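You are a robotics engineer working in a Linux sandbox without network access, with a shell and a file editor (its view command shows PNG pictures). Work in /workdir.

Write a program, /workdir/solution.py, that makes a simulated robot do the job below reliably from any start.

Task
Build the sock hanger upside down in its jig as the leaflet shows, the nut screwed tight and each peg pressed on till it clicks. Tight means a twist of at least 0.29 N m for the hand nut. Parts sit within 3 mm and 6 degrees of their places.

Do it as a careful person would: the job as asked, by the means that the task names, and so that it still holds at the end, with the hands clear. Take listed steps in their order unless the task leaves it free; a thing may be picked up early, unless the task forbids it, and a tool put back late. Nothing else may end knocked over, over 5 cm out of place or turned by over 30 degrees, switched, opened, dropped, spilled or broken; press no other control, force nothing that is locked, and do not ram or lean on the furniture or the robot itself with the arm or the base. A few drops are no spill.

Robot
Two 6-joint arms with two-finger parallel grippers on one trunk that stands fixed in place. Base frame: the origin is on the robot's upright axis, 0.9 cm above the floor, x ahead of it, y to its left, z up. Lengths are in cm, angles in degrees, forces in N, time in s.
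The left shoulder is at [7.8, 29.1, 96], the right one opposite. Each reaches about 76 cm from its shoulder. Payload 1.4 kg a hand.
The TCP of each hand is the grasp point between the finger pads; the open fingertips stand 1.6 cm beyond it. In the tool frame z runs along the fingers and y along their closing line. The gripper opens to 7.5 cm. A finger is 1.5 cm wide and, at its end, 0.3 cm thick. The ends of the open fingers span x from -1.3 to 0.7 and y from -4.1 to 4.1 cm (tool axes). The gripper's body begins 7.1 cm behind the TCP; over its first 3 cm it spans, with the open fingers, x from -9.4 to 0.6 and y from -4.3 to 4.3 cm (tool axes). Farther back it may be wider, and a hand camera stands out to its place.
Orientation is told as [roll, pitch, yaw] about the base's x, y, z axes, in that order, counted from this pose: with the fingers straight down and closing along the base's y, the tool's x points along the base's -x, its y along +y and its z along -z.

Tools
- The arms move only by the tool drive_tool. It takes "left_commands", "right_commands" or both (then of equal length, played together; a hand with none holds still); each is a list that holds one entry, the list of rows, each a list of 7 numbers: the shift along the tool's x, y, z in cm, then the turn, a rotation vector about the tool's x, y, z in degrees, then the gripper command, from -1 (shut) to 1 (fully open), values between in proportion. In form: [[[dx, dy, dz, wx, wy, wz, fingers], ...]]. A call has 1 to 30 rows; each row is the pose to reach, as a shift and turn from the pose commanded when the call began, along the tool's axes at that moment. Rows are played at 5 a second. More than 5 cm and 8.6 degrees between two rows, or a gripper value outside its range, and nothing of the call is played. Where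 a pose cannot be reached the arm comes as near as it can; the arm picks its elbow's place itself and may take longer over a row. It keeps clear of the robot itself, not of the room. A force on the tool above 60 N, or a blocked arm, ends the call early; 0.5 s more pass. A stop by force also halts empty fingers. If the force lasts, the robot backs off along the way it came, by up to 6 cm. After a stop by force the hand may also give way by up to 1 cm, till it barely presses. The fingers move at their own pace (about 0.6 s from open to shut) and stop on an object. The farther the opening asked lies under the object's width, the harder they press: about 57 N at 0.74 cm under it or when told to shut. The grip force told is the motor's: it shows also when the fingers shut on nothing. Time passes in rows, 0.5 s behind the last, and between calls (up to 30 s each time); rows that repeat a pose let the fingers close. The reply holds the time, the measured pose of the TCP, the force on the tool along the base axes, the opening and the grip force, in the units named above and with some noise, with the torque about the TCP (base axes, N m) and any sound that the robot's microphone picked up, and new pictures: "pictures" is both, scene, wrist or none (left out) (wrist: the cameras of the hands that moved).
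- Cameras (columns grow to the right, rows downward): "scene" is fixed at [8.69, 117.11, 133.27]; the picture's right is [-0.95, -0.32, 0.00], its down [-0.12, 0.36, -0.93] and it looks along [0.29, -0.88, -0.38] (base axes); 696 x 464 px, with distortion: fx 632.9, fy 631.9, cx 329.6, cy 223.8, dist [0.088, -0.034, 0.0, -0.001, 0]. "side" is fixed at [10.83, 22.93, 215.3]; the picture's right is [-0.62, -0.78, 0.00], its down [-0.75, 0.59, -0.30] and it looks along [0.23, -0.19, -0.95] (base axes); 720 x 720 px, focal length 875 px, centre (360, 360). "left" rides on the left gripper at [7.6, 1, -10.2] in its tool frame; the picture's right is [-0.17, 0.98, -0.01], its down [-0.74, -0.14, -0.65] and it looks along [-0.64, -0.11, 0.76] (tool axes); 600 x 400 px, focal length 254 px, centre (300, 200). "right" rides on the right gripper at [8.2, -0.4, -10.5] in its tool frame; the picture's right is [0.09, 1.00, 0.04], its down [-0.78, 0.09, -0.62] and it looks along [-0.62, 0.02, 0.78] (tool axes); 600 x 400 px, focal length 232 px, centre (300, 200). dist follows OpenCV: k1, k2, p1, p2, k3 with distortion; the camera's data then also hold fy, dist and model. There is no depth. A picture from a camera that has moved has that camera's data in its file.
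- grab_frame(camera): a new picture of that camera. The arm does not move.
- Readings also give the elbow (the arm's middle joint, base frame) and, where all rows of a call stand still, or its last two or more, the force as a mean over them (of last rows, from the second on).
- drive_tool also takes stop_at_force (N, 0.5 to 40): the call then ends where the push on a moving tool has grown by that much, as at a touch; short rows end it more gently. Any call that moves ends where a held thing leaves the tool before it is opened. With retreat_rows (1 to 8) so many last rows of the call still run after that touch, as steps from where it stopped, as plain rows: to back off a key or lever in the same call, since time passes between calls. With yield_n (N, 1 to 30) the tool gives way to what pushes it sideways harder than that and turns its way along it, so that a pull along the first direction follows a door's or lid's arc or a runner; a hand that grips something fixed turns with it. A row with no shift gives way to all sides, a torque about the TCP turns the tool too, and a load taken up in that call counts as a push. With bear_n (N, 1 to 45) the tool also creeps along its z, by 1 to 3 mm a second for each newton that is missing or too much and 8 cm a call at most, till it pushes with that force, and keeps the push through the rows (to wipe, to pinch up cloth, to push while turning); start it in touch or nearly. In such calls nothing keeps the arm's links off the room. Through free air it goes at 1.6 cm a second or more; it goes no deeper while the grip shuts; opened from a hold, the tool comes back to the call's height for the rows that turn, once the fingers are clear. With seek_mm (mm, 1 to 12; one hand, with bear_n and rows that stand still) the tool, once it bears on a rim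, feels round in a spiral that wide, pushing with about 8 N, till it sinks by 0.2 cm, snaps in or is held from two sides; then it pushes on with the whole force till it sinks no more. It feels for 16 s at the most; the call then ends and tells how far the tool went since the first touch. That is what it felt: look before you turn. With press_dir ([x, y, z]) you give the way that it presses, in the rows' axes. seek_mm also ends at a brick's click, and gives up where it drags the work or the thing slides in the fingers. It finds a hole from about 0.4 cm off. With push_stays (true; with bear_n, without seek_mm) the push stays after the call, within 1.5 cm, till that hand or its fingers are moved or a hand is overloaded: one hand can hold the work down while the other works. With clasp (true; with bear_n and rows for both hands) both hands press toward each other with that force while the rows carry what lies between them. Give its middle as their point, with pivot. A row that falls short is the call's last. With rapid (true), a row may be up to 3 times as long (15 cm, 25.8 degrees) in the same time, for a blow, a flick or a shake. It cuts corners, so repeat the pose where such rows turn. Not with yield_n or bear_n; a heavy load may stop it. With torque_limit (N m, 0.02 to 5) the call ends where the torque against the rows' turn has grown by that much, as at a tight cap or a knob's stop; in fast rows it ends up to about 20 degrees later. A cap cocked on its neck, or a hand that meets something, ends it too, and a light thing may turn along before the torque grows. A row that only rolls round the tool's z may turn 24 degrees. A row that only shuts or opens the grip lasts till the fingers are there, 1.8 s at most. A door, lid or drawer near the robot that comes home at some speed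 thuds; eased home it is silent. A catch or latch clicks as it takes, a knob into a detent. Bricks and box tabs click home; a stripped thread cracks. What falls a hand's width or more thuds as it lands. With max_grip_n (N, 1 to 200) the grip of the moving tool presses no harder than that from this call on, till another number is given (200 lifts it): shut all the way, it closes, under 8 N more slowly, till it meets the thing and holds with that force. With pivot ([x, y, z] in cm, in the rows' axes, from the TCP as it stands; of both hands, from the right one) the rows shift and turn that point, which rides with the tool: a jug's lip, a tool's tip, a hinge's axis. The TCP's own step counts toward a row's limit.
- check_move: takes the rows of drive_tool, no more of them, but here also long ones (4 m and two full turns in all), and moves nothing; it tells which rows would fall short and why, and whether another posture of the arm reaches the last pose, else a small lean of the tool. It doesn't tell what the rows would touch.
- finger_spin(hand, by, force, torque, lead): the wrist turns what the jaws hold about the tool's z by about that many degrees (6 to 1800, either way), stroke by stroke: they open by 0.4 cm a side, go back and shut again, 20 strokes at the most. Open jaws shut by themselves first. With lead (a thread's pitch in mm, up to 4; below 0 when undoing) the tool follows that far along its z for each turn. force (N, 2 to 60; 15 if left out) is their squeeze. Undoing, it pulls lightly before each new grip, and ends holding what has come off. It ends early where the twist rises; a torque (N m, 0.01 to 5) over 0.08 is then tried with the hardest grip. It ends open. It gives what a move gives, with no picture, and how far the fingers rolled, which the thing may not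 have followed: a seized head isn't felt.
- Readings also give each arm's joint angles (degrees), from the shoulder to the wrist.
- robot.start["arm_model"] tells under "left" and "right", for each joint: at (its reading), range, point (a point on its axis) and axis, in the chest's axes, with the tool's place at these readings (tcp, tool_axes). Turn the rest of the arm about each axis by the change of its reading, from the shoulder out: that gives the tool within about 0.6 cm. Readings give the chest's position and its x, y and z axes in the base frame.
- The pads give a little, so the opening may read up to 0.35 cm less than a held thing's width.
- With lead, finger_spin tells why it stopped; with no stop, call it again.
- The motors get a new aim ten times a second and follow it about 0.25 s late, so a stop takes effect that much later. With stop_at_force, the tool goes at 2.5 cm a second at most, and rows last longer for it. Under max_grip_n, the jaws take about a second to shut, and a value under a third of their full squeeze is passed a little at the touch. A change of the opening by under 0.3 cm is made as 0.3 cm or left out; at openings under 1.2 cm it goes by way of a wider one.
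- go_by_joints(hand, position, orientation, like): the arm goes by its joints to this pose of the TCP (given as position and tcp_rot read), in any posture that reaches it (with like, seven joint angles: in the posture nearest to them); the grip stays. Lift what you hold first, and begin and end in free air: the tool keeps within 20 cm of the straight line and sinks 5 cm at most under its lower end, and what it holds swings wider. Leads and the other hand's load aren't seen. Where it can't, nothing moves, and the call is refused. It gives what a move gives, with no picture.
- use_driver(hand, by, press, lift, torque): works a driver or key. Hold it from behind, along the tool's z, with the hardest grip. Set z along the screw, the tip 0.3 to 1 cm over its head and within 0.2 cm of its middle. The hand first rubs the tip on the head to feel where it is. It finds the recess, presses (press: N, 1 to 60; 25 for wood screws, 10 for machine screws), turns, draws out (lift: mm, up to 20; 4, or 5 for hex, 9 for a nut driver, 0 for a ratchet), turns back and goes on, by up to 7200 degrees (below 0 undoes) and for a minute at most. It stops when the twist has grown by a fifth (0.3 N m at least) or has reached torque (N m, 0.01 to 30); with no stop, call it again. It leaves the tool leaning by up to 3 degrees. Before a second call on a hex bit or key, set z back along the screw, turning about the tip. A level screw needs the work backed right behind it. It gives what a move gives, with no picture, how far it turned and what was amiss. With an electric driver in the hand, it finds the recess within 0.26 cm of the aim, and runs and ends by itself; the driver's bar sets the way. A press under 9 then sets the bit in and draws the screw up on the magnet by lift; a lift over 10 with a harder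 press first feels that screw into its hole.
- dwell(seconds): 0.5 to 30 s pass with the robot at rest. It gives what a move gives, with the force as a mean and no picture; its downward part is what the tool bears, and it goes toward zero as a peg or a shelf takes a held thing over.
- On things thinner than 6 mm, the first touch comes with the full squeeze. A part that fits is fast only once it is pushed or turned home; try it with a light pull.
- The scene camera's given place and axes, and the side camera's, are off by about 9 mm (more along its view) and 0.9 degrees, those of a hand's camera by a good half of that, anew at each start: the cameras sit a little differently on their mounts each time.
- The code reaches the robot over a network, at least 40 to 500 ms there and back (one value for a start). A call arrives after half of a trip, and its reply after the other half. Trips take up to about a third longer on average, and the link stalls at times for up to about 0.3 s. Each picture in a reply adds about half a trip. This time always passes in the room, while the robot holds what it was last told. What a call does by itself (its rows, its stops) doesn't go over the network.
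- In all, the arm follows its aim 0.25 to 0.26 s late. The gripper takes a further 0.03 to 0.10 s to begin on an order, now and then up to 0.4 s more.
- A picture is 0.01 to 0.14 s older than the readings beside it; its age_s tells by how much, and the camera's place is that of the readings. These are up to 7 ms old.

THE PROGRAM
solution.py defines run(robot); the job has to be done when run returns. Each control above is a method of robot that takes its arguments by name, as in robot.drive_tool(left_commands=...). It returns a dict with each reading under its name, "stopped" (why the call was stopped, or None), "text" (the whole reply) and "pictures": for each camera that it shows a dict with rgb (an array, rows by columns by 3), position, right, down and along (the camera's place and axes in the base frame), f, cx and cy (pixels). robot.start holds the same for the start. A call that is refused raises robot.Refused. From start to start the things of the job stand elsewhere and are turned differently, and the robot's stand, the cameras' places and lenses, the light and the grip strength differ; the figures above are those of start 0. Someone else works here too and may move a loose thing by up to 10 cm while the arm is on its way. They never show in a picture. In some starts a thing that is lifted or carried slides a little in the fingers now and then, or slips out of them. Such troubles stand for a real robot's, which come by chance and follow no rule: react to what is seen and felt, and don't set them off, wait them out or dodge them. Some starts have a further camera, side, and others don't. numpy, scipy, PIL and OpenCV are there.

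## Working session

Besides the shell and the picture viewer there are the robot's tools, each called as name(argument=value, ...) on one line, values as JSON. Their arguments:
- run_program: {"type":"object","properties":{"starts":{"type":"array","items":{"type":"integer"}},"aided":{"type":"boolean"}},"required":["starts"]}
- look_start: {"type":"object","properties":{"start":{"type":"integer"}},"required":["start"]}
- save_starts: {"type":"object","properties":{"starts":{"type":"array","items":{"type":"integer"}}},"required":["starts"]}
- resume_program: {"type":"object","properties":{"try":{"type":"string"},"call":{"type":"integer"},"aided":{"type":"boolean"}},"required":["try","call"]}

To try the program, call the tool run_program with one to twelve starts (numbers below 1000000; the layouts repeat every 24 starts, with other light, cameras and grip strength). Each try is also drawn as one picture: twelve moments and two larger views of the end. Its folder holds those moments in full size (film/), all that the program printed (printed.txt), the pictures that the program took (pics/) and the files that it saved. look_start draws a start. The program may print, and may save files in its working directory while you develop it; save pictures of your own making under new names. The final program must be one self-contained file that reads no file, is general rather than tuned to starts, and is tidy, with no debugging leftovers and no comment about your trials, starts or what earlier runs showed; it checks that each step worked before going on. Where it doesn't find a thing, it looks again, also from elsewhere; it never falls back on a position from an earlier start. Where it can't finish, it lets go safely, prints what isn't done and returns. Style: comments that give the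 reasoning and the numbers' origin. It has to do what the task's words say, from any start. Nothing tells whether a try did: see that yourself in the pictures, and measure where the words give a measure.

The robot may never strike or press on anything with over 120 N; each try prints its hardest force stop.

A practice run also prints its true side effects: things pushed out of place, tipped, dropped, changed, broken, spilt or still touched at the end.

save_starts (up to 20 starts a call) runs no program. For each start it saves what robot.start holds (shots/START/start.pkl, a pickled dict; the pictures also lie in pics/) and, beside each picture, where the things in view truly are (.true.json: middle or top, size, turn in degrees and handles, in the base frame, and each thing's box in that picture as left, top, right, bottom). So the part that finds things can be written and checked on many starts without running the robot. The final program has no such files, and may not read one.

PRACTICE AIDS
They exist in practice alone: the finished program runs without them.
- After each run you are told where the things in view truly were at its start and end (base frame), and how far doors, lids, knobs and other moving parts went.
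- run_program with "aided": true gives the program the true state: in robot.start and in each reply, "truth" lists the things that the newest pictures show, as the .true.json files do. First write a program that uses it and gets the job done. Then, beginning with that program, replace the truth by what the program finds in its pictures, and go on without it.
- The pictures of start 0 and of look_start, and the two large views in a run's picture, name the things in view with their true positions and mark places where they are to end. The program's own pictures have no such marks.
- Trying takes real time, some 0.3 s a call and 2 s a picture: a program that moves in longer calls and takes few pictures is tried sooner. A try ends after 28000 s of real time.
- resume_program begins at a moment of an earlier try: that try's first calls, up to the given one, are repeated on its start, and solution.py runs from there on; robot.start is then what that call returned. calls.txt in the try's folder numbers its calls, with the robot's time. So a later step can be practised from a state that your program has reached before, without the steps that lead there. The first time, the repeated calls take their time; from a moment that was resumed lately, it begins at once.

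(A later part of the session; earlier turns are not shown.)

```bash
cd /workdir && cat src/40_hand.py src/50_cell.py
```

```text
# ---------------------------------------------------------------------------
# A hand: its motion, its readings and the room that it takes up
# ---------------------------------------------------------------------------

class Setback(Exception):
    """A step did not work; the job looks again and tries anew."""


def tool_reading(reply, side):
    axes = Rotation.from_euler("xyz", reply[side + "_tcp_rot"], degrees=True).as_matrix()
    return pose(reply[side + "_position"], axes @ DOWN)


def finger_points():
    """Points on the +y finger, each with the room it wants: little at the tip, which the camera guides."""
    out = []
    for z in (1.58, 1.15, 0.6, 0.0, -0.6, -1.3, -2.2, -3.1, -4.0, -5.3, -6.3):
        far = np.interp(z, (-5.3, -4.0, -1.06, 1.58), (-9.4, -5.6, -2.93, -0.7))
        inner, outer = (np.interp(z, (-5.0, -1.06, 1.58), ys) for ys in ((0.33, 0.07, 0.0), (2.4, 0.75, 0.28)))
        room = np.interp(z, (-5.3, 0.0, 1.58), (0.7, 0.3, 0.22))
        out += [(x, y, z, room) for x in np.linspace(far, 0.55, 3 if z > 1 else 5 if z > -1 else 8) for y in (inner, outer)]
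    return np.array(out)


def body_points(camera):
    """The same for the gripper's body, its motor, and the camera on its rod; round parts count as balls."""
    palm = [(x, y, z, 0.8) for x in np.linspace(-9.4, 0.6, 8) for y in np.linspace(-4.3, 4.3, 7) for z in (-7.1, -9.3)]
    motor = [(x, y, z, 1.0) for z in range(-20, -9, 2) for x, y, _ in circle(3.0, 0, -4.4, sides=10)]
    middle = camera[:3, 3] - camera[:3, 2]
    cube = [(*(middle + camera[:3, :3] @ corner), 1.2) for corner in itertools.product((-1.2, 0, 1.2), repeat=3)]
    rod = [(x, middle[1], middle[2], 1.8) for x in np.linspace(0, middle[0], 6)]
    return np.array(palm + motor + cube + rod)


class Hand:
    OPEN = 7.5
    # Measured on the robot: a joint trails its command by about this much before friction lets it
    # move, downward and upward, and this is its stiffness in N cm per degree.
    LEAD = np.array([[-0.4, -1.8, -1.2, -1.4, -1.0, -0.95], [0.35, 1.35, 0.95, 1.2, 1.05, 0.9]])
    STIFFNESS = np.array([80, 80, 80, 10, 10, 10]) * 100 * RAD
    PULSE_GAIN = np.array([0.25, 0.5, 0.5, 0.38, 0.28, 0.38])  # the share of a one-row pulse, beyond the lead, that it follows
    PULSE_SCATTER = np.array([0.09, 0.25, 0.25, 0.14, 0.08, 0.1])
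    FINGER_POINTS = finger_points()

    def __init__(self, robot, side, estimator):
        self.robot, self.side, self.estimator = robot, side, estimator
        view = robot.start["pictures"][side]
        u, _, v = np.linalg.svd(np.transpose([view["right"], view["down"], view["along"]]))
        self.model = estimator.add_arm(side, inverse(tool_reading(robot.start, side)) @ pose(view["position"], u @ v))
        self.gains = white_balance(view["rgb"])
        self.fingers = Thing("fingers", fingers_at(self.OPEN), "dark", pose(), self.model, False)
        self.palm = Thing("palm", PALM, "dark", pose(), self.model, False)
        self.body = body_points(self.model.bracket)
        self.park = np.array([60 if side == "left" else -60, -12, 14, 80, 0, 0.0])  # folded, out to its side
        self.berth = Thing("berth", PALM, "dark", chain(side, self.park)[0], scales=False)
        self.friction, self.held, self.opening = self.LEAD.copy(), None, self.OPEN
        self.strayed = self.heard_snap = False
        self.threshold = 1.2 * self.LEAD  # the pulse that just moves a joint
        self.read(robot.start)
        self.aim = self.model.joints.copy()

    @property
    def parked(self):
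        return np.abs(self.model.links - self.park).max() < 8

    @property
    def lead(self):
        return self.lead_at(self.model.joints)

    def lead_at(self, joints):
        """The shoulder's friction grows with its load, that is, with how far out the wrist stands."""
        reach = max(norm((chain(self.side, joints)[1][4] - MOUNT[self.side])[:2]), 22)
        return self.friction + np.outer((-0.042, 0.027), np.eye(6)[1]) * (reach - 40)

    def learn(self, moved, share):
        """Correct the leads by how far the joints trail that have just moved up (1) or down (-1), unless one is held back."""
        excess = (self.aim - self.model.joints - self.lead) * (moved == [[-1], [1]])
        if (excess * moved).max() < 1.0:
            self.friction = np.clip(self.friction + share * np.clip(excess, -0.7, 0.7), self.LEAD - 0.6, self.LEAD + 0.6)

    def read(self, reply):
        self.reply, self.gap = reply, reply[self.side + "_finger_gap"]
        self.heard_snap |= "snap" in reply["text"]
        self.estimator.arm_moved(self.model, solve_joints(self.side, tool_reading(reply, self.side)))
        self.fingers.shape = fingers_at(self.gap)
        log_call(self, reply)  #DBG

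    def points(self, links, gap):
        """The tool's pose at these joint angles, points on the hand and forearm, and the room each wants."""
        tool, pivots, axes = chain(self.side, links)
        finger = self.FINGER_POINTS + (0, gap / 2, 0, 0)
        local = np.vstack([finger, finger * (1, -1, 1, 1), self.body])
        balls = np.vstack([pivots[4], pivots[4] + 5 * axes[4], np.linspace(pivots[2], pivots[3], 5)])
        skin = (balls[:, None] + 4 * np.vstack([np.eye(3), -np.eye(3)])).reshape(-1, 3)
        points = apply(self.model.mount, np.vstack([apply(tool, local[:, :3]), skin]))
        return self.model.mount @ tool, points, np.append(local[:, 3], np.full(len(skin), 1.5))

    def play(self, aims, opening=None, picture=False, pace=1.0, **options):
        """Command a series of motor angles, in rows short enough for the robot."""
        self.opening = self.opening if opening is None else min(opening, self.OPEN)
        steps = []
        for last, aim in zip([self.aim, *aims], aims):
            for count in itertools.count(1):
                between = np.linspace(last, aim, count + 1)
                tools = [chain(self.side, joints)[0] for joints in between]
                moves = [inverse(a) @ b for a, b in zip(tools, tools[1:])]
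                if all(norm(m[:3, 3]) < 4.7 * pace and np.trace(m) > 2 + 2 * math.cos(7.8 * pace * RAD) for m in moves):
                    break
            steps += zip(between[1:], tools[1:])
        while steps:
            start, rows = inverse(chain(self.side, self.aim)[0]), []
            while steps and len(rows) < 30 and (not rows or norm(rows[-1][3:6]) < 100):
                self.aim, tool = steps.pop(0)
                move = start @ tool
                rows.append([float(value) for value in (*move[:3, 3], *turn_of(move[:3, :3]), 2 * self.opening / self.OPEN - 1)])
            if picture and not steps:
                options["pictures"] = "wrist"
            self.read(self.robot.drive_tool(**{self.side + "_commands": [rows]}, **options))
            if self.reply["stopped"] or "out of reach" in self.reply["text"]:
                self.aim, self.strayed = self.model.joints.copy(), True
                raise Setback(f"the {self.side} arm stopped: {self.reply['stopped'] or 'out of reach'}")

    def resync(self):
        """After a stop the commanded pose is unknown; an absolute move to where the hand is makes it known."""
        if self.strayed:
            self.aim, self.strayed = self.model.joints.copy(), False
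            with contextlib.suppress(self.robot.Refused):
                self.read(self.robot.go_by_joints(hand=self.side, position=self.reply[self.side + "_position"],
                                                  orientation=self.reply[self.side + "_tcp_rot"]))

    def follow(self, path, share=1.0, **options):
        """Take the joints along a path of true angles, leading each by what its friction holds back."""
        before = last = self.model.joints
        lead, aims = self.aim - before, []
        for links in path:
            joints = self.model.joints_for(links)
            step = joints - last
            # A joint that is to rest gets half its lead, so that the motors' noise doesn't shift it.
            lead, former = np.where(np.abs(step) > 0.05, share * np.where(step < 0, *self.lead_at(joints)), lead / 2), lead
            if not aims or np.abs(lead - former).max() > 1.5:
                aims.append(last + 0.8 * lead)
            aims.append(joints + lead)
            last = joints
        aims = list(np.clip(aims, JOINT_MIN, JOINT_MAX))
        final = np.abs(aims[-1] - aims[-2]).max()
        if final > 3:  # slow down at the end, or the arm would coast past
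            aims.insert(-1, aims[-1] + (aims[-2] - aims[-1]) / final)
        self.play(aims, **options)
        went = self.model.joints - before
        log_lead(self, went, step)  #DBG
        if "torque_limit" not in options:
            self.learn(np.sign(step) * (np.minimum(went * np.sign(step), np.abs(step)) > 0.25), 0.15)

    def move(self, tool, **options):
        """Move the tool straight to a pose."""
        start = self.model.pose
        shift, spin = tool[:3, 3] - start[:3, 3], turn_of(tool[:3, :3] @ start[:3, :3].T)
        count = int(max(norm(shift) / 2.5, norm(spin) / 7)) + 1
        self.follow([self.model.links_for(nudged(start, shift * k / count, spin * k / count))
                     for k in range(1, count + 1)], **options)

    def settle(self, tool, within, tries=4):
        """Correct by the readings till the fingertips are where the pose puts them; height counts half."""
        weights = np.diag([1, 1, 0.5])
        for _ in range(tries):
            at = apply(self.model.pose, Z)
            miss = weights @ (apply(tool, Z) - at)
            if norm(miss) < within:
                break
            if norm(miss) > 0.7:
                self.move(tool, share=0.9)
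            else:
                self.pulse(self.small_step(weights @ jacobian(self.side, self.model.links, at)[:3], miss))

    def small_step(self, effects, miss):
        """A step of the joints that makes up for a miss. Each joint that moves adds scatter, so few are used."""
        options = []
        for used in map(list, itertools.chain(*(itertools.combinations(range(6), n + 1) for n in range(len(miss))))):
            wanted = np.zeros(6)
            wanted[used] = np.linalg.lstsq(np.vstack([effects[:, used], 0.02 * np.eye(len(used))]), np.pad(miss, (0, len(used))), rcond=None)[0]
            scatter = (self.PULSE_SCATTER * ramp(np.abs(wanted), 0.02, 0.06) + 0.3 * np.abs(wanted)) * norm(effects.T)
            options.append((norm(np.hstack([scatter, 2 * (miss - effects @ wanted), 0.05 * wanted])), wanted))
        wanted = min(options, key=lambda option: option[0])[1]
        return wanted / max(1, norm(wanted))

    def pulse(self, wanted):
        """Make small steps by a short pulse, which the joints follow only in part: that is finer than a steady command."""
        before, way = self.model.joints, ((wanted > 0).astype(int), np.arange(6))
        share = ramp(np.abs(wanted), 0.02, 0.06)
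        self.play([before + share * self.threshold[way] + wanted / self.PULSE_GAIN, before + wanted + self.lead.mean(0)])
        short = wanted - (self.model.joints - before)
        self.threshold[way] += share * np.clip(0.4 * short / self.PULSE_GAIN, -0.3, 0.3)
        self.threshold = self.LEAD * np.clip(self.threshold / self.LEAD, 0.6, 2.4)
        dbg('     pulse want', wanted, 'got', self.model.joints - before)  #DBG

    def lift(self, step):
        """Raise the hand a little by the shoulder alone; friction holds the other joints just where they are."""
        before = self.model.joints
        aim = before + self.lead.mean(0)
        aim[1] = before[1] + self.lead[0, 1] - step
        self.play([aim])
        self.learn(-np.eye(6)[1], 0.5)

    def line_up(self, point, target, within):
        """Bring a point of the tool to where the shoulder alone will let it down on the target."""
        for count in range(10):
            at = apply(self.model.pose, point)
            rates = jacobian(self.side, self.model.links, at)[:3]
            landing = np.eye(3)[:2] - np.outer(rates[:2, 1] / rates[2, 1], Z)
            miss = landing @ (target - at)
            dbg('     line', -miss, 'air %.2f' % (at - target)[2])  #DBG
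            wanted = self.small_step(landing @ rates, miss)
            air = (at - target)[2] + min(rates[2] @ wanted, 0)
            if air < 0.1:
                self.lift((air - 0.3) / rates[2, 1])
            elif norm(miss) > within + 0.003 * count:
                self.pulse(wanted)
            else:
                break

    def shaken(self, aim, strength):
        """Rows that shake the wrist about a command: that frees its friction, so a part can centre itself."""
        return [aim + strength * self.LEAD[1] * (0, 0, 0, pitch, swivel, pitch) for pitch, swivel in
                ((1, 0), (-1, 1), (1, -1), (-1, 1), (0, -1), (0, 0))]

    def land(self, point, target):
        """Let a point of the tool down by the shoulder, till it bears on the target or has dropped past it."""
        at = apply(self.model.pose, point)
        middle = self.model.joints + self.lead.mean(0)
        down = np.eye(6)[1] * (self.lead[1, 1] + ((target - at)[2] - 0.7) / jacobian(self.side, self.model.links, at)[2, 1])
        # The wrist leans against the landing, but by less than would move it in the air.
        brace = np.clip(self.push_offset(at, -Z * 2), 0.6 * self.lead[0], 0.6 * self.lead[1]) * (0, 0, 0, 1, 1, 1)
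        self.play([middle + 0.5 * down, middle + down, middle + down + brace])
        for _ in range(3):  # where friction has held the shoulder back, go on for as long as the point sinks
            height = apply(self.model.pose, point)[2]
            if height > target[2] + 0.12:
                self.play([self.aim + 0.45 * np.eye(6)[1]])
            if apply(self.model.pose, point)[2] > height - 0.05 and height < target[2] + 0.6:
                break

    def sink(self, point, force, depth, strength, rub=0):
        """Push a point of the tool straight down with a light force, shaking the wrist.

        With rub, it first rubs along the closing line with that force, and twists by as many degrees, while the push grows.
        """
        joints, tool, at = self.model.joints, self.model.pose, apply(self.model.pose, point)
        step = self.model.links_for(nudged(tool, -Z * depth)) - self.model.links
        lead = np.where(step < 0, *self.lead) * ramp(np.abs(step), 0, 0.2) * (0, 1, 1, 0.5, 0, 0)
        down, across = step + lead + self.push_offset(at, -Z * force), self.push_offset(at, tool[:3, 1] * rub)
        twist = self.model.links_for(pose(at, turn(Z * rub)) @ pose(-at) @ tool) - self.model.links
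        rubbing = [joints + down * (0.35 + 0.04 * row) + across * math.sin(1.3 * row) + twist * math.sin(0.8 * row) for row in range(16 * (rub > 0))]
        self.play(rubbing + [joints + down] + self.shaken(joints + down, strength), picture=True)

    def push_offset(self, point, force):
        """How far beyond their angles the joints must be commanded to press with a force at a point."""
        return jacobian(self.side, self.model.links, point)[:3].T @ force / RAD / self.STIFFNESS

    def strongest_push(self, point, force, leans):
        """The offsets that press down with a force, or None: the robot counts a tool that trails by 40 degrees as blocked.

        A push that leans outward, along the fingers, bends the soft wrist less.
        """
        outward = unit((point - MOUNT[self.side]) * (1, 1, 0))
        offsets = (self.push_offset(point, force * (outward * math.tan(lean * RAD) - Z)) for lean in leans)
        return next((offset for offset in offsets if norm(offset @ chain(self.side, self.model.links)[2]) < 40), None)

    def turn_till(self, path, torque):
        """Follow a path till it takes this torque; tells whether it did."""
        try:
            self.follow(path, torque_limit=torque)
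        except Setback:
            if "torque" not in (self.reply["stopped"] or ""):
                raise
        return self.strayed

    def relax(self):
        """Command the joints to where they are, so that they push no more."""
        self.resync()
        with contextlib.suppress(Setback):
            self.play([self.model.joints + self.lead.mean(0)])
        self.resync()

    def rest(self):
        """A stop of the other arm sets this one's command to its readings too; so make it that already."""
        self.resync()
        if np.abs(self.aim - self.model.joints).max() > 0.3:
            self.play([self.model.joints])

    def grip(self, opening, picture=False):
        self.play([self.aim] * 2, opening, picture)

    def picture(self):
        data = self.reply["pictures"].get(self.side) or self.robot.grab_frame(camera=self.side)["pictures"][self.side]
        picture = Picture(data, self.gains, self.model)
        picture.hidden = picture.mask([self.fingers, self.palm], 1.0, 3)
        return picture


# ---------------------------------------------------------------------------
# The workplace: what stands where, keeping that up to date, and moving in it
# ---------------------------------------------------------------------------

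PARTS = ("arm", "disc", "nut", "peg")
CLASH = 100.0  # costs from here on mean too little room


def crowding(room):
    """The cost of passing a thing with this share of the wanted room."""
    return CLASH * (1.4 - room) if room < 0.4 else max(0.0, 1 / room**2 - 0.25)


class Workplace:
    def __init__(self, robot):
        self.estimator = Estimator()
        self.things = self.estimator.things
        self.hands = [Hand(robot, side, self.estimator) for side in ("left", "right")]
        self.shelf = Thing("shelf", SHELF, "dark", pose(), scales=False)
        self.jig = self.hub = None

    @property
    def scale(self):
        return self.estimator.scale

    @property
    def table(self):
        return self.jig.position[2]

    def middle(self, thing):
        return apply(thing.pose, thing.shape.middle * self.scale)

    def cloud(self, part):
        return apply(part.pose, CLOUDS[part.kind] * self.scale)

    def other(self, hand):
        return self.hands[hand is self.hands[0]]

    def screens(self):
        """All that can hide a thing from a camera."""
        return self.things + [self.shelf] + [piece for hand in self.hands for piece in (hand.fingers, hand.palm)]

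    def fit(self, hand, picture, thing, slack=np.zeros((6, 6)), guess=()):
        fit = self.estimator.fit(hand.model, picture, thing, self.screens(), slack, guess)
        log_fit(hand, picture, fit)  #DBG
        return fit

    def track(self, hand, picture, thing, scatter=3, support=0.6):
        """Fit a known thing and believe the fit if it is sound; tells whether it was."""
        fit = self.fit(hand, picture, thing)
        sound = fit.support > support and fit.outline > (50 if fit.shown > 0.2 else 140) and fit.surprise < 6
        if sound:
            self.estimator.believe(hand.model, fit, scatter)
        return sound

    def look(self, hand, things):
        picture = hand.picture()
        return [self.track(hand, picture, thing) for thing in things]

    def calibrate(self, hand):
        """Find a camera's place on its bracket from the fingers, seen wide open and nearly shut."""
        picture = hand.picture()
        fits = [self.fit(hand, picture, hand.fingers, guess=picture.pose[:3, 2] * depth) for depth in np.arange(-1.5, 1.6, 0.5)]
        best = max(fits, key=lambda fit: fit.support)
        if best.support > 0.6:  # weak evidence first: it only brings the guess near enough for the filter to be linear
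            self.estimator.believe(hand.model, best, 30)
        self.track(hand, picture, hand.fingers)
        hand.grip(2.0, picture=True)
        self.look(hand, [hand.fingers])

    def cost_at(self, hand, links, gap, obstacles, load=None, margin=0.0):
        """How tight a posture is among the obstacles; load is a part and its pose in the tool."""
        tool, points, room = hand.points(links, gap)
        if load is not None:
            cloud = apply(tool @ load[1], CLOUDS[load[0].kind] * self.scale)
            points, room = np.vstack([points, cloud]), np.append(room, np.full(len(cloud), 0.4))
        cost = crowding(((points[:, 2] - self.table - margin) / room).min())
        for thing in obstacles:
            size = self.scale if thing.scales else 1.0
            extra = margin + {"leaflet": 1.5, "shelf": 2.3, "berth": 10.0}.get(thing.kind, 0.0)  # these are known less well
            local = apply(inverse(thing.pose), points) / size
            near = norm(local - thing.shape.middle) < thing.shape.radius + 2 * room + extra
            if near.any():
                gaps = thing.shape.distances(local[near], 4 + extra) * size - extra
                loose = thing.kind in PARTS and not thing.mounted
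                # A loose part may be brushed, though not trodden on.
                cost += min(crowding((gaps / room[near]).min()), 7 - 40 * min(gaps.min(), 0) if loose else math.inf)
        return cost

    def obstacles(self, hand, but=None):
        return [thing for thing in self.things if thing.holder is None and thing is not but] + [
            self.shelf, self.other(hand).berth]

    def route(self, hand, goal, gap):
        """A path of joint angles from where the hand is to the goal: as low as is clear of everything."""
        obstacles, start = self.obstacles(hand), hand.model.links
        load = hand.held and (hand.held, hand.held.frame)
        inside = JOINT_MIN + 3, JOINT_MAX - 3

        def cost(links, margin=0.0):
            return self.cost_at(hand, links, gap, obstacles, load, margin)

        def climb(links, height, drift):
            """Joint angles along a straight line up to a height above the table."""
            tool = chain(hand.side, links)[0]
            shift = turn(Z * links[0]) @ (*drift, max(0, self.table + height - tool[2, 3]))
            shares = np.linspace(0, 1, math.ceil(norm(shift) / 3.5) + 1)[1:]
            return [links] + [np.clip(solve_joints(hand.side, nudged(tool, shift * share)), *inside) for share in shares]

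        ends = max(cost(start), cost(goal))
        least, path = 1.3 * CLASH, None
        for drift, height in itertools.product(((0, 0), (-5, 0), (5, 0), (0, 5), (0, -5)), (0, 9, 13, 16, 19, 23, 27)):
            up, down = climb(start, height, drift), climb(goal, height, drift)[::-1]
            count = int((np.abs(down[0] - up[-1]) / (2, 2, 3, 4, 5, 8)).max()) + 2
            # At speed the hand strays from its path by up to 2 cm.
            checks = itertools.chain((cost(links, 2.0 if count > 4 else 0.7) for links in np.linspace(up[-1], down[0], count)),
                                     (cost(links) - ends for way in (up, down[::-1]) for a, b in zip(way, way[1:])
                                      for links in np.linspace(a, b, 4)[1:]))
            worst = 0.0
            for value in checks:
                worst = max(worst, value)
                if worst >= least:
                    break
            else:
                least, path = worst, up[1:] + down
                if worst < 0.01:
                    break
        if path is None:
            raise Setback(f"no clear way for the {hand.side} arm")
        return path

    def travel(self, hand, goal, opening=None, picture=False):
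        """Take a hand to these joint angles, after the other one has made room."""
        other = self.other(hand)
        if goal is not hand.park and not other.parked:
            self.travel(other, other.park)
        if goal is not hand.park:
            other.rest()
        hand.resync()
        path = self.route(hand, goal, hand.gap if opening is None else max(opening, hand.gap))
        hand.follow(path or [goal], opening=opening, picture=picture)
```

```bash
cd /workdir && cat src/55_find.py
```

```text
# ---------------------------------------------------------------------------
# Finding things. Colours, seen from above, say roughly where a thing may lie;
# only a fit of its edges makes it count as found.
# ---------------------------------------------------------------------------

KIT = {"teal": ("arm", 4), "orange": ("disc", 1), "dark": ("nut", 1),
       "yellow": ("peg", 4), "blue": ("peg", 4), "red": ("peg", 1)}
# How a part rests on a level top, with its middle over the origin. A peg's jaws hang 3 degrees below its socket.
RESTS = {"arm": pose(), "disc": pose(), "nut": pose(), "peg": pose((-PEG_LENGTH / 2, 0, PEG_RADIUS + 0.07), turn(Y * 93))}


def footprint(points, yaw, cell, rim):
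    """A template of the points' hull, seen from above: it adds up to 1 inside, and to -1 on a rim around it."""
    half = int((norm(points[:, :2]).max() + rim) / cell) + 2
    inside = np.zeros((2 * half + 1,) * 2, np.uint8)
    cells = (points @ turn(Z * yaw).T)[:, :2] / cell + half
    cv2.fillConvexPoly(inside, cv2.convexHull(np.int32(cells * 8)), 1, shift=3)
    around = (ndimage.distance_transform_edt(inside == 0) <= rim / cell) & (inside == 0)
    return np.float32(inside / inside.sum() - around / max(around.sum(), 1))


def level_grid(middle, reach, cell):
    steps = np.arange(-reach, reach + cell / 2, cell)
    return np.stack([*np.meshgrid(steps + middle[0], steps + middle[1]), np.zeros((len(steps),) * 2)], -1)


def seen_from_above(picture, image, points):
    """An image's values at a grid of points in the room; 0 outside the picture."""
    pixels, depth = picture.project(points)
    return cv2.remap(np.float32(image), np.float32(pixels), None, cv2.INTER_LINEAR) * (depth > 2)


def best_places(scores, grid, yaws, count, apart):
    """The highest peaks of a stack of score maps, one for each yaw: score, position and yaw."""
    top = scores.max(0)
    for _ in range(count):
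        at = np.unravel_index(top.argmax(), top.shape)
        yield top[at], grid[at], yaws[scores[(slice(None), *at)].argmax()]
        top[norm(grid - grid[at]) < apart] = -np.inf


def leaflet_layers():
    """The leaflet shows as print higher up, and as paper that is paler than the table before and beside it."""
    def strip(z, y0, y1, ahead=0.0):
        x = z * math.tan(LEAFLET_LEAN * RAD) + ahead
        return box(x - 0.7, x + 0.7, y0, y1, z, z)[0]

    layers = [("print", strip(z, -20, 20), 0, 1) for z in (11, 16, 21)]
    for sign in (1, -1):
        layers.append(("white", strip(0, -21, 21, 1.4 * sign), 0, 2 * sign))
        layers += [("white", strip(4, end * (21 - 0.5 * sign), end * (21 - 4 * sign)), 0, 0.6 * sign) for end in (1, -1)]
    return layers


class Finder(Workplace):
    def __init__(self, robot):
        super().__init__(robot)
        self.ground, self.eyes, self.last_seen = None, [], {}

    def recall(self, hand, picture):
        """Put an arm's model back to where a picture was taken."""
        self.estimator.arm_moved(hand.model, picture.joints)
        picture.pose = hand.model.camera

    def find_fixture(self, views, kind, material, layers, period, table):
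        """Search all pictures at once. A layer is (material, points of a level outline, width of its rim, weight)."""
        grid, yaws = level_grid((45, 0), 80, 1.0), np.arange(0, period, 5)
        scores = np.zeros((len(yaws), *grid.shape[:2]))
        clear = [~(picture.hidden | picture.mask(self.things + [self.shelf], self.scale, 3)) for _, picture in views]
        votes = {look: [(2 * likeness(picture.rgb, look) - 1) * free for (_, picture), free in zip(views, clear)]
                 for look in {layer[0] for layer in layers}}
        for look, points, rim, weight in layers:
            level = grid + Z * (table + points[0, 2])
            total, count = (sum(seen_from_above(picture, image, level) for (_, picture), image in zip(views, images))
                            for images in (votes[look], clear))
            evidence = np.float32(total / (count + 1))
            scores += [weight * cv2.filter2D(evidence, -1, footprint(points, yaw, 1.0, rim)) for yaw in yaws]
        if kind == "leaflet":  # it faces the robot and can't stand in the jig
            scores[np.abs(angle_gap(yaws[:, None, None], np.arctan2(grid[..., 1], grid[..., 0]) / RAD)) > 45] = -np.inf
            scores[:, norm((grid - self.jig.position)[..., :2]) < 18] = -np.inf
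        found = []
        for _, position, yaw in best_places(scores, grid, yaws, 3, 5):
            thing = Thing(kind, SHAPES[kind], material, pose(position + Z * table, turn(Z * yaw)), scales=kind != "leaflet")
            slack = doubt((1.3, 1.3, 1.0 if kind == "jig" else 0.02), (0.05, 5 if kind == "leaflet" else 0.05, 3), turn(Z * yaw))
            worth = []
            for hand, picture in views:
                self.recall(hand, picture)
                fit = self.fit(hand, picture, thing, slack)
                worth.append(fit.support**2 * fit.outline)
            found.append((sum(worth), thing, worth))
        _, thing, worth = max(found, key=lambda entry: entry[0])
        dbg("fixture", kind, [(round(f[0]), f[1].position, round(heading(f[1].pose[:3, 0]))) for f in found])  #DBG
        self.estimator.put(thing, slack, self.jig)
        # Weak evidence first, while the arms' errors are large; the leaflet's print is easily taken for its edge.
        for scatter, index in itertools.product((200, 60 if kind == "leaflet" else 15), np.argsort(worth)[::-1]):
            self.recall(*views[index])
            thing.trust += self.track(*views[index], thing, scatter, 0.45)
        if not thing.trust and kind != "leaflet":  # an unsure leaflet is still worth keeping clear of
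            self.estimator.forget(thing)
            return None
        return thing

    def find_fixtures(self, views):
        """Find the jig with its hub, the pin board and the leaflet."""
        plate, top = SHAPES["jig"].corners[0][4:], circle(4, DECK)
        self.jig = self.find_fixture(views, "jig", "wood", [("wood", plate, 4, 1), ("white", top, 0, 0.5)], 90, TABLE_GUESS)
        if self.jig is None:
            raise Setback("the jig is not in sight")
        self.hub = Thing("hub", SHAPES["hub"], "white", self.jig.pose @ pose(Z * DECK * self.scale))
        self.hub.mounted = True
        self.estimator.put(self.hub, doubt((0.08, 0.08, 0.03), (0.1, 0.1, 0.8)), self.jig)
        self.find_fixture(views, "board", "wood", [("wood", SHAPES["board"].corners[0][4:], 3, 1)], 90, self.table)
        self.find_fixture(views, "leaflet", "white", leaflet_layers(), 360, self.table)

    def heights(self, points, kinds=("jig", "board"), but=None):
        """The height above the table of what lies under each point, up to a part's thickness above the plates."""
        levels = np.arange(0.1, 2.6, 0.2) * self.scale
        probes = (points[:, None] * (1, 1, 0) + np.outer(self.table + levels, Z)).reshape(-1, 3)
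        filled = np.zeros(len(probes), bool)
        for thing in self.things:
            if thing is not but and thing.holder is None and thing.kind in kinds:
                filled |= thing.shape.distances(apply(inverse(thing.pose), probes) / self.scale, 0.1) < 0
        return (filled.reshape(len(points), -1) * (levels + 0.1 * self.scale)).max(1)

    def resting(self, kind, position, yaw, but=None):
        """The pose of a part that lies there with its middle lowest, and its doubt, which is larger near a step."""
        frame = pose((*position[:2], self.table), turn(Z * yaw))
        rest = pose(RESTS[kind][:3, 3] * self.scale, RESTS[kind][:3, :3])
        cloud = apply(rest, CLOUDS[kind] * self.scale)
        even = np.ptp(self.heights(apply(frame, cloud * (1.05, 1.2, 1)), ("jig", "board", *PARTS), but)) < 0.1
        lift, tilt = (0.03, 0.5) if even else (0.2, 3 if kind == "arm" else 7)
        spin = (12, max(tilt, 2), 7) if kind == "peg" else (tilt, tilt, 5)
        along = np.linspace(cloud[:, 0].min(), cloud[:, 0].max(), 21)
        under = np.minimum(self.heights(apply(frame, np.outer(along, X))), PLATE * self.scale)
        slopes = np.linspace(-0.3, 0.3, 31)
        middles = (under - np.outer(slopes, along)).max(1)
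        propped = pose(Z * middles.min(), turn(-Y * math.atan(slopes[middles.argmin()]) / RAD))
        return frame @ propped @ rest, doubt((0.35, 0.35, lift), spin, frame[:3, :3])

    def other_ways(self, part):
        """Poses that look much like a part's own: the same way round, and end for end."""
        ends = [part.pose]
        if part.kind in ("arm", "peg"):
            middle = Z * PEG_LENGTH / 2 * self.scale if part.kind == "peg" else 0 * Z
            along = part.pose[:3, 2 if part.kind == "peg" else 0]
            aside = unit(np.cross(Z, along))
            flip = turn(180 * np.cross(along, aside)) @ turn(aside * 6 * (part.kind == "peg"))
            ends.append(nudged(part.pose @ pose(middle), 0, turn_of(flip)) @ pose(-middle))
        return [[end @ pose(axes=turn(Z * roll)) for roll in ((0, 90) if part.kind == "peg" else (0,))] for end in ends]

    def try_ways(self, hand, picture, part, slack):
        """The best fit for each way round of a part."""
        others = [thing for thing in self.screens() if thing is not part]
        fits = []
        for frames in self.other_ways(part):
            twins = [Thing(part.kind, part.shape, part.material, frame) for frame in frames]
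            for twin in twins:
                twin.tints = part.tints
            fits.append(max((self.estimator.fit(hand.model, picture, twin, others, slack) for twin in twins),
                            key=lambda fit: fit.merit))
        return fits

    def review(self, hand, picture, part):
        """Check a loose part against a picture: is it still there, and which way round? Tells whether it was seen."""
        middle = self.middle(part)
        if not picture.contains(middle):
            return False
        sharpness = min(picture.focal[0] / norm(middle - picture.pose[:3, 3]) / 10, 1.5)**2  # 1 at 10 pixels a cm
        fits = self.try_ways(hand, picture, part, doubt((0.2, 0.2, 0.1), 5 if part.kind == "peg" else 2))
        weight = sharpness * min(fit.shown for fit in fits)**2
        support = max(fit.support for fit in fits)
        part.trust = min(part.trust + weight * np.interp(support, (0.35, 0.6, 0.8), (-3, 0, 1)), 2)
        dbg("      review", part.material, middle, "w %.2f" % weight, [(round(f.support, 2), round(f.merit, 2)) for f in fits], "trust %.1f bias %.2f" % (part.trust, part.bias))  #DBG
        if part.trust < 0:
            self.lose(part)
        if support < 0.6:
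            return False
        part.bias = min(part.bias + weight * (fits[0].merit - fits[-1].merit), 0.3)
        best = fits[0] if part.bias >= 0 else fits[-1]
        if not np.allclose(best.start, part.pose) and (part.bias < 0 or weight > 0.4):
            self.enter(part, best.start)
        part.bias = abs(part.bias)
        self.estimator.loosen(part, doubt((0.05, 0.05, 0.01), 0.5))
        if self.track(hand, picture, part):
            return True
        self.enter(part, best.pose)  # it has been pushed a little
        return self.track(hand, picture, part)

    def lose(self, part):
        self.last_seen[part.material] = self.middle(part)
        self.estimator.forget(part)

    def enter(self, part, frame):
        middle = apply(frame, part.shape.middle * self.scale)
        part.frame = frame
        yaw = heading(frame[:3, 2 if part.kind == "peg" else 0])
        self.estimator.put(part, self.resting(part.kind, middle, yaw, part)[1], self.jig)

    def discover(self, hand, picture, material):
        """Enter the parts of one colour that a picture shows and that aren't known yet."""
        kind = KIT[material][0]
        outline = apply(RESTS[kind], CLOUDS[kind]) * self.scale
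        height = self.table + outline[:, 2].mean()
        like = likeness(picture.rgb, material)
        if material in ("yellow", "orange", "red"):  # on and near wood, only what is more vivid than the wood counts
            wood = self.jig.tints.get(hand.side, COLOURS["wood"][::2])
            hue, saturation, _ = hsv(picture.rgb)
            like *= ramp(np.abs(angle_gap(hue, wood[0])) / 50 + saturation - wood[1], 0.1, 0.25)
        blind = picture.hidden | picture.mask([self.shelf] + [t for t in self.things if t.kind == "leaflet"], self.scale, 3)
        known = picture.mask([thing for thing in self.things if thing.kind in PARTS], self.scale, 2)
        count, labels, boxes, centres = cv2.connectedComponentsWithStats(np.uint8((like > 0.5) & ~blind & ~known))
        area = cv2.contourArea(cv2.convexHull(np.float32(outline[:, :2])))
        yaws = np.arange(0, 180, {"arm": 6, "peg": 12}.get(kind, 180))
        for label in range(1, count):
            centre = picture.on_level(centres[label], height)
            reach = norm(centre - picture.pose[:3, 3])
            share = boxes[label, cv2.CC_STAT_AREA] * (picture.project(centre)[1] / picture.focal[0])**2 / area
            if not 0.2 < share < 8 or reach > 55:
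                continue
            grid = level_grid(centre, 2 * SHAPES[kind].radius + 3, 0.25)
            level = grid + Z * (height + min(self.heights(centre[None])[0], PLATE))
            blob = cv2.dilate(np.uint8(labels == label), np.ones((5, 5), np.uint8)) * like
            for _ in range(1 + int(share)):
                plan = seen_from_above(picture, blob * ~known, level)
                scores = np.array([cv2.filter2D(plan, -1, footprint(outline, yaw, 0.25, 0.5)) for yaw in yaws])
                places = [place for place in best_places(scores, grid, yaws, 2, 1.0) if place[0] > 0.2]
                part = next(filter(None, (self.prove(hand, picture, material, *place[1:]) for place in places)), None)
                if part is None:
                    break
                known |= picture.mask([part], self.scale, 2)

    def prove(self, hand, picture, material, position, yaw):
        """Enter a part that is thought to lie there, if its edges bear that out."""
        kind = KIT[material][0]
        frame, slack = self.resting(kind, position, yaw)
        fit = max(self.try_ways(hand, picture, Thing(kind, SHAPES[kind], material, frame), slack), key=lambda fit: fit.merit)
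        middle = apply(fit.pose, SHAPES[kind].middle * self.scale)
        dbg("      prove", material, middle, "sup %.2f shown %.2f out %.0f sur %.1f" % (fit.support, fit.shown, fit.outline, fit.surprise))  #DBG
        taken = any(thing.shape.distances(apply(inverse(thing.pose), middle[None]) / self.scale, 1)[0] < 0.25
                    for thing in self.things if thing.kind in PARTS)
        if fit.support < 0.72 or fit.shown < 0.6 or fit.surprise > 5 or taken:
            return None
        part = fit.thing
        self.estimator.put(part, slack, self.jig)
        self.estimator.believe(hand.model, fit, 3)
        self.review(hand, picture, part)
        return part

    def scan(self, hand, picture):
        """Bring everything that a picture shows up to date; gives the loose parts that were seen again."""
        for thing in self.things:
            if thing.kind in ("jig", "board"):
                self.track(hand, picture, thing)
        seen = [part for part in self.loose() if self.review(hand, picture, part)]
        for material, (_, count) in KIT.items():
            if sum(t.material == material and (t.mounted or t in seen or t.holder is not None) for t in self.things) < count:
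                self.discover(hand, picture, material)
        return seen

    def loose(self, material=None):
        return [thing for thing in self.things if thing.kind in PARTS and not thing.mounted
                and thing.holder is None and material in (None, thing.material)]

    def in_sight(self, eye, points):
        """Which points no fixture and no mounted part hides from an eye."""
        free = np.ones(len(points), bool)
        for thing in self.things + [self.shelf]:
            if thing.mounted or thing.kind not in PARTS:
                into, size = inverse(thing.pose), self.scale if thing.scales else 1.0
                free &= ~thing.shape.hides(apply(into, eye) / size, apply(into, points) / size)
        return free

    def inspect(self, target):
        """Take a close picture of a place, from another side than the last times; gives the hand and the picture."""
        options = []
        around = target + circle(2.2, 0.3, sides=8)
        for hand, swivel, tilt, reach in itertools.product(self.hands, (0, -35, 35, -75, 75), (-12, 0, 15, 30), (20, 25, 32)):
            axes = tool_axes(heading(target - MOUNT[hand.side]) + swivel, tilt)
            # The place is to show a little above the picture's middle, clear of the fingers.
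            tool = pose(target - axes @ apply(hand.model.camera_on_tool, turn(X * 18) @ Z * reach), axes)
            links, eye = hand.model.links_for(tool), apply(tool, hand.model.camera_on_tool[:3, 3])
            if joint_room(links) > 1:
                cost = reach / 8 + abs(swivel) / 80 + abs(tilt) / 40 + 8 * np.mean(~self.in_sight(eye, around))
                cost += sum(3 * ramp(norm(eye - old), 12, 0) for old in self.eyes[-12:]) + 0.4 * hand.parked
                options.append((cost, hand, links, eye))
        for _, hand, links, eye in sorted(options, key=lambda option: option[0]):
            if self.cost_at(hand, links, hand.OPEN, self.obstacles(hand), margin=1.5) < 0.5:
                self.eyes.append(eye)
                self.travel(hand, links, hand.OPEN, picture=True)
                return hand, hand.picture()
        raise Setback("no camera can get near that place")

    def search(self, material, count):
        """Look over the table, beginning where such a part was last seen, till enough of them are known."""
        points = level_grid((45, 0), 80, 4).reshape(-1, 3) + Z * (self.table + 1.5)
        hull = cv2.convexHull(np.float32(self.ground))
        beyond = np.array([-cv2.pointPolygonTest(hull, (float(x), float(y)), True) for x, y, _ in points])
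        order = norm(points - self.last_seen.get(material, self.jig.position)) + 3 * np.maximum(beyond, 0)
        left = (beyond < 18) & (self.heights(points) < 2)
        for _ in range(30):
            if len(self.loose(material)) >= count or not left.any():
                break
            target = points[left][order[left].argmin()]
            left &= norm(points - target) > 5
            with contextlib.suppress(Setback):
                hand, picture = self.inspect(target)
                self.scan(hand, picture)
                eye = picture.pose[:3, 3]
                shown = seen_from_above(picture, ~picture.hidden, points[None])[0] > 0.5
                whole = [self.in_sight(eye, points + shift) for shift in circle(1.5, 0, sides=3)]
                left &= ~(shown & picture.contains(points, 25) & np.all(whole, 0) & (norm(points - eye) < 34))

    def gather(self, material, count, enough=None):
        """Make sure of this many loose parts of a colour, or of enough to go on: where and which way round they lie."""
        for _ in range(2):
            self.search(material, enough or count)
            for part, _ in itertools.product(self.loose(material), range(2)):
                if part in self.things and (part.trust < 1 or part.bias < {"arm": 0.04, "peg": 0.12}.get(part.kind, 0)):
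                    with contextlib.suppress(Setback):
                        self.scan(*self.inspect(self.middle(part)))
            for part in sorted(self.loose(material), key=lambda part: -part.trust)[count:]:
                self.estimator.forget(part)  # more than the kit has

    def survey(self):
        """Calibrate the cameras, sweep them over the table from above the leaflet's height, and find everything."""
        views = []
        for hand in self.hands:
            self.calibrate(hand)
            hand.follow([hand.park], opening=hand.OPEN, picture=True)
            views.append((hand, hand.picture()))
        for hand in self.hands:
            for outward, *others in ((45, 8, -8, 82), (0, 15, -22, 77), (-45, 15, -22, 77), (-55, 0, 3, 84), (-10, 0, 3, 84)):
                hand.follow([np.array([outward * np.sign(hand.park[0]), *others, 0, 0])], picture=True)
                views.append((hand, hand.picture()))
            hand.follow([hand.park])
        try:
            self.find_fixtures(views)
            for view in views:
                self.recall(*view)
                self.scan(*view)
        finally:
            for hand in self.hands:
                hand.read(hand.reply)
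        self.mark_ground()
        return True

    def take_stock(self):
        for material, (_, count) in KIT.items():
            self.gather(material, count)
        self.mark_ground()
        dbg('STOCK', round(self.scale, 3), [(p.material, round(p.trust, 1), round(p.bias, 2)) for p in self.loose()]); checkpoint(self, 'stock')  #DBG
        return True

    def mark_ground(self):
        """The table is known to reach as far as things stand on it."""
        corners = [apply(thing.pose, thing.shape.corners[0] * self.scale) for thing in self.things if thing.trust >= 1]
        self.ground = np.vstack([points[points[:, 2] < self.table + 3, :2] for points in corners])
```

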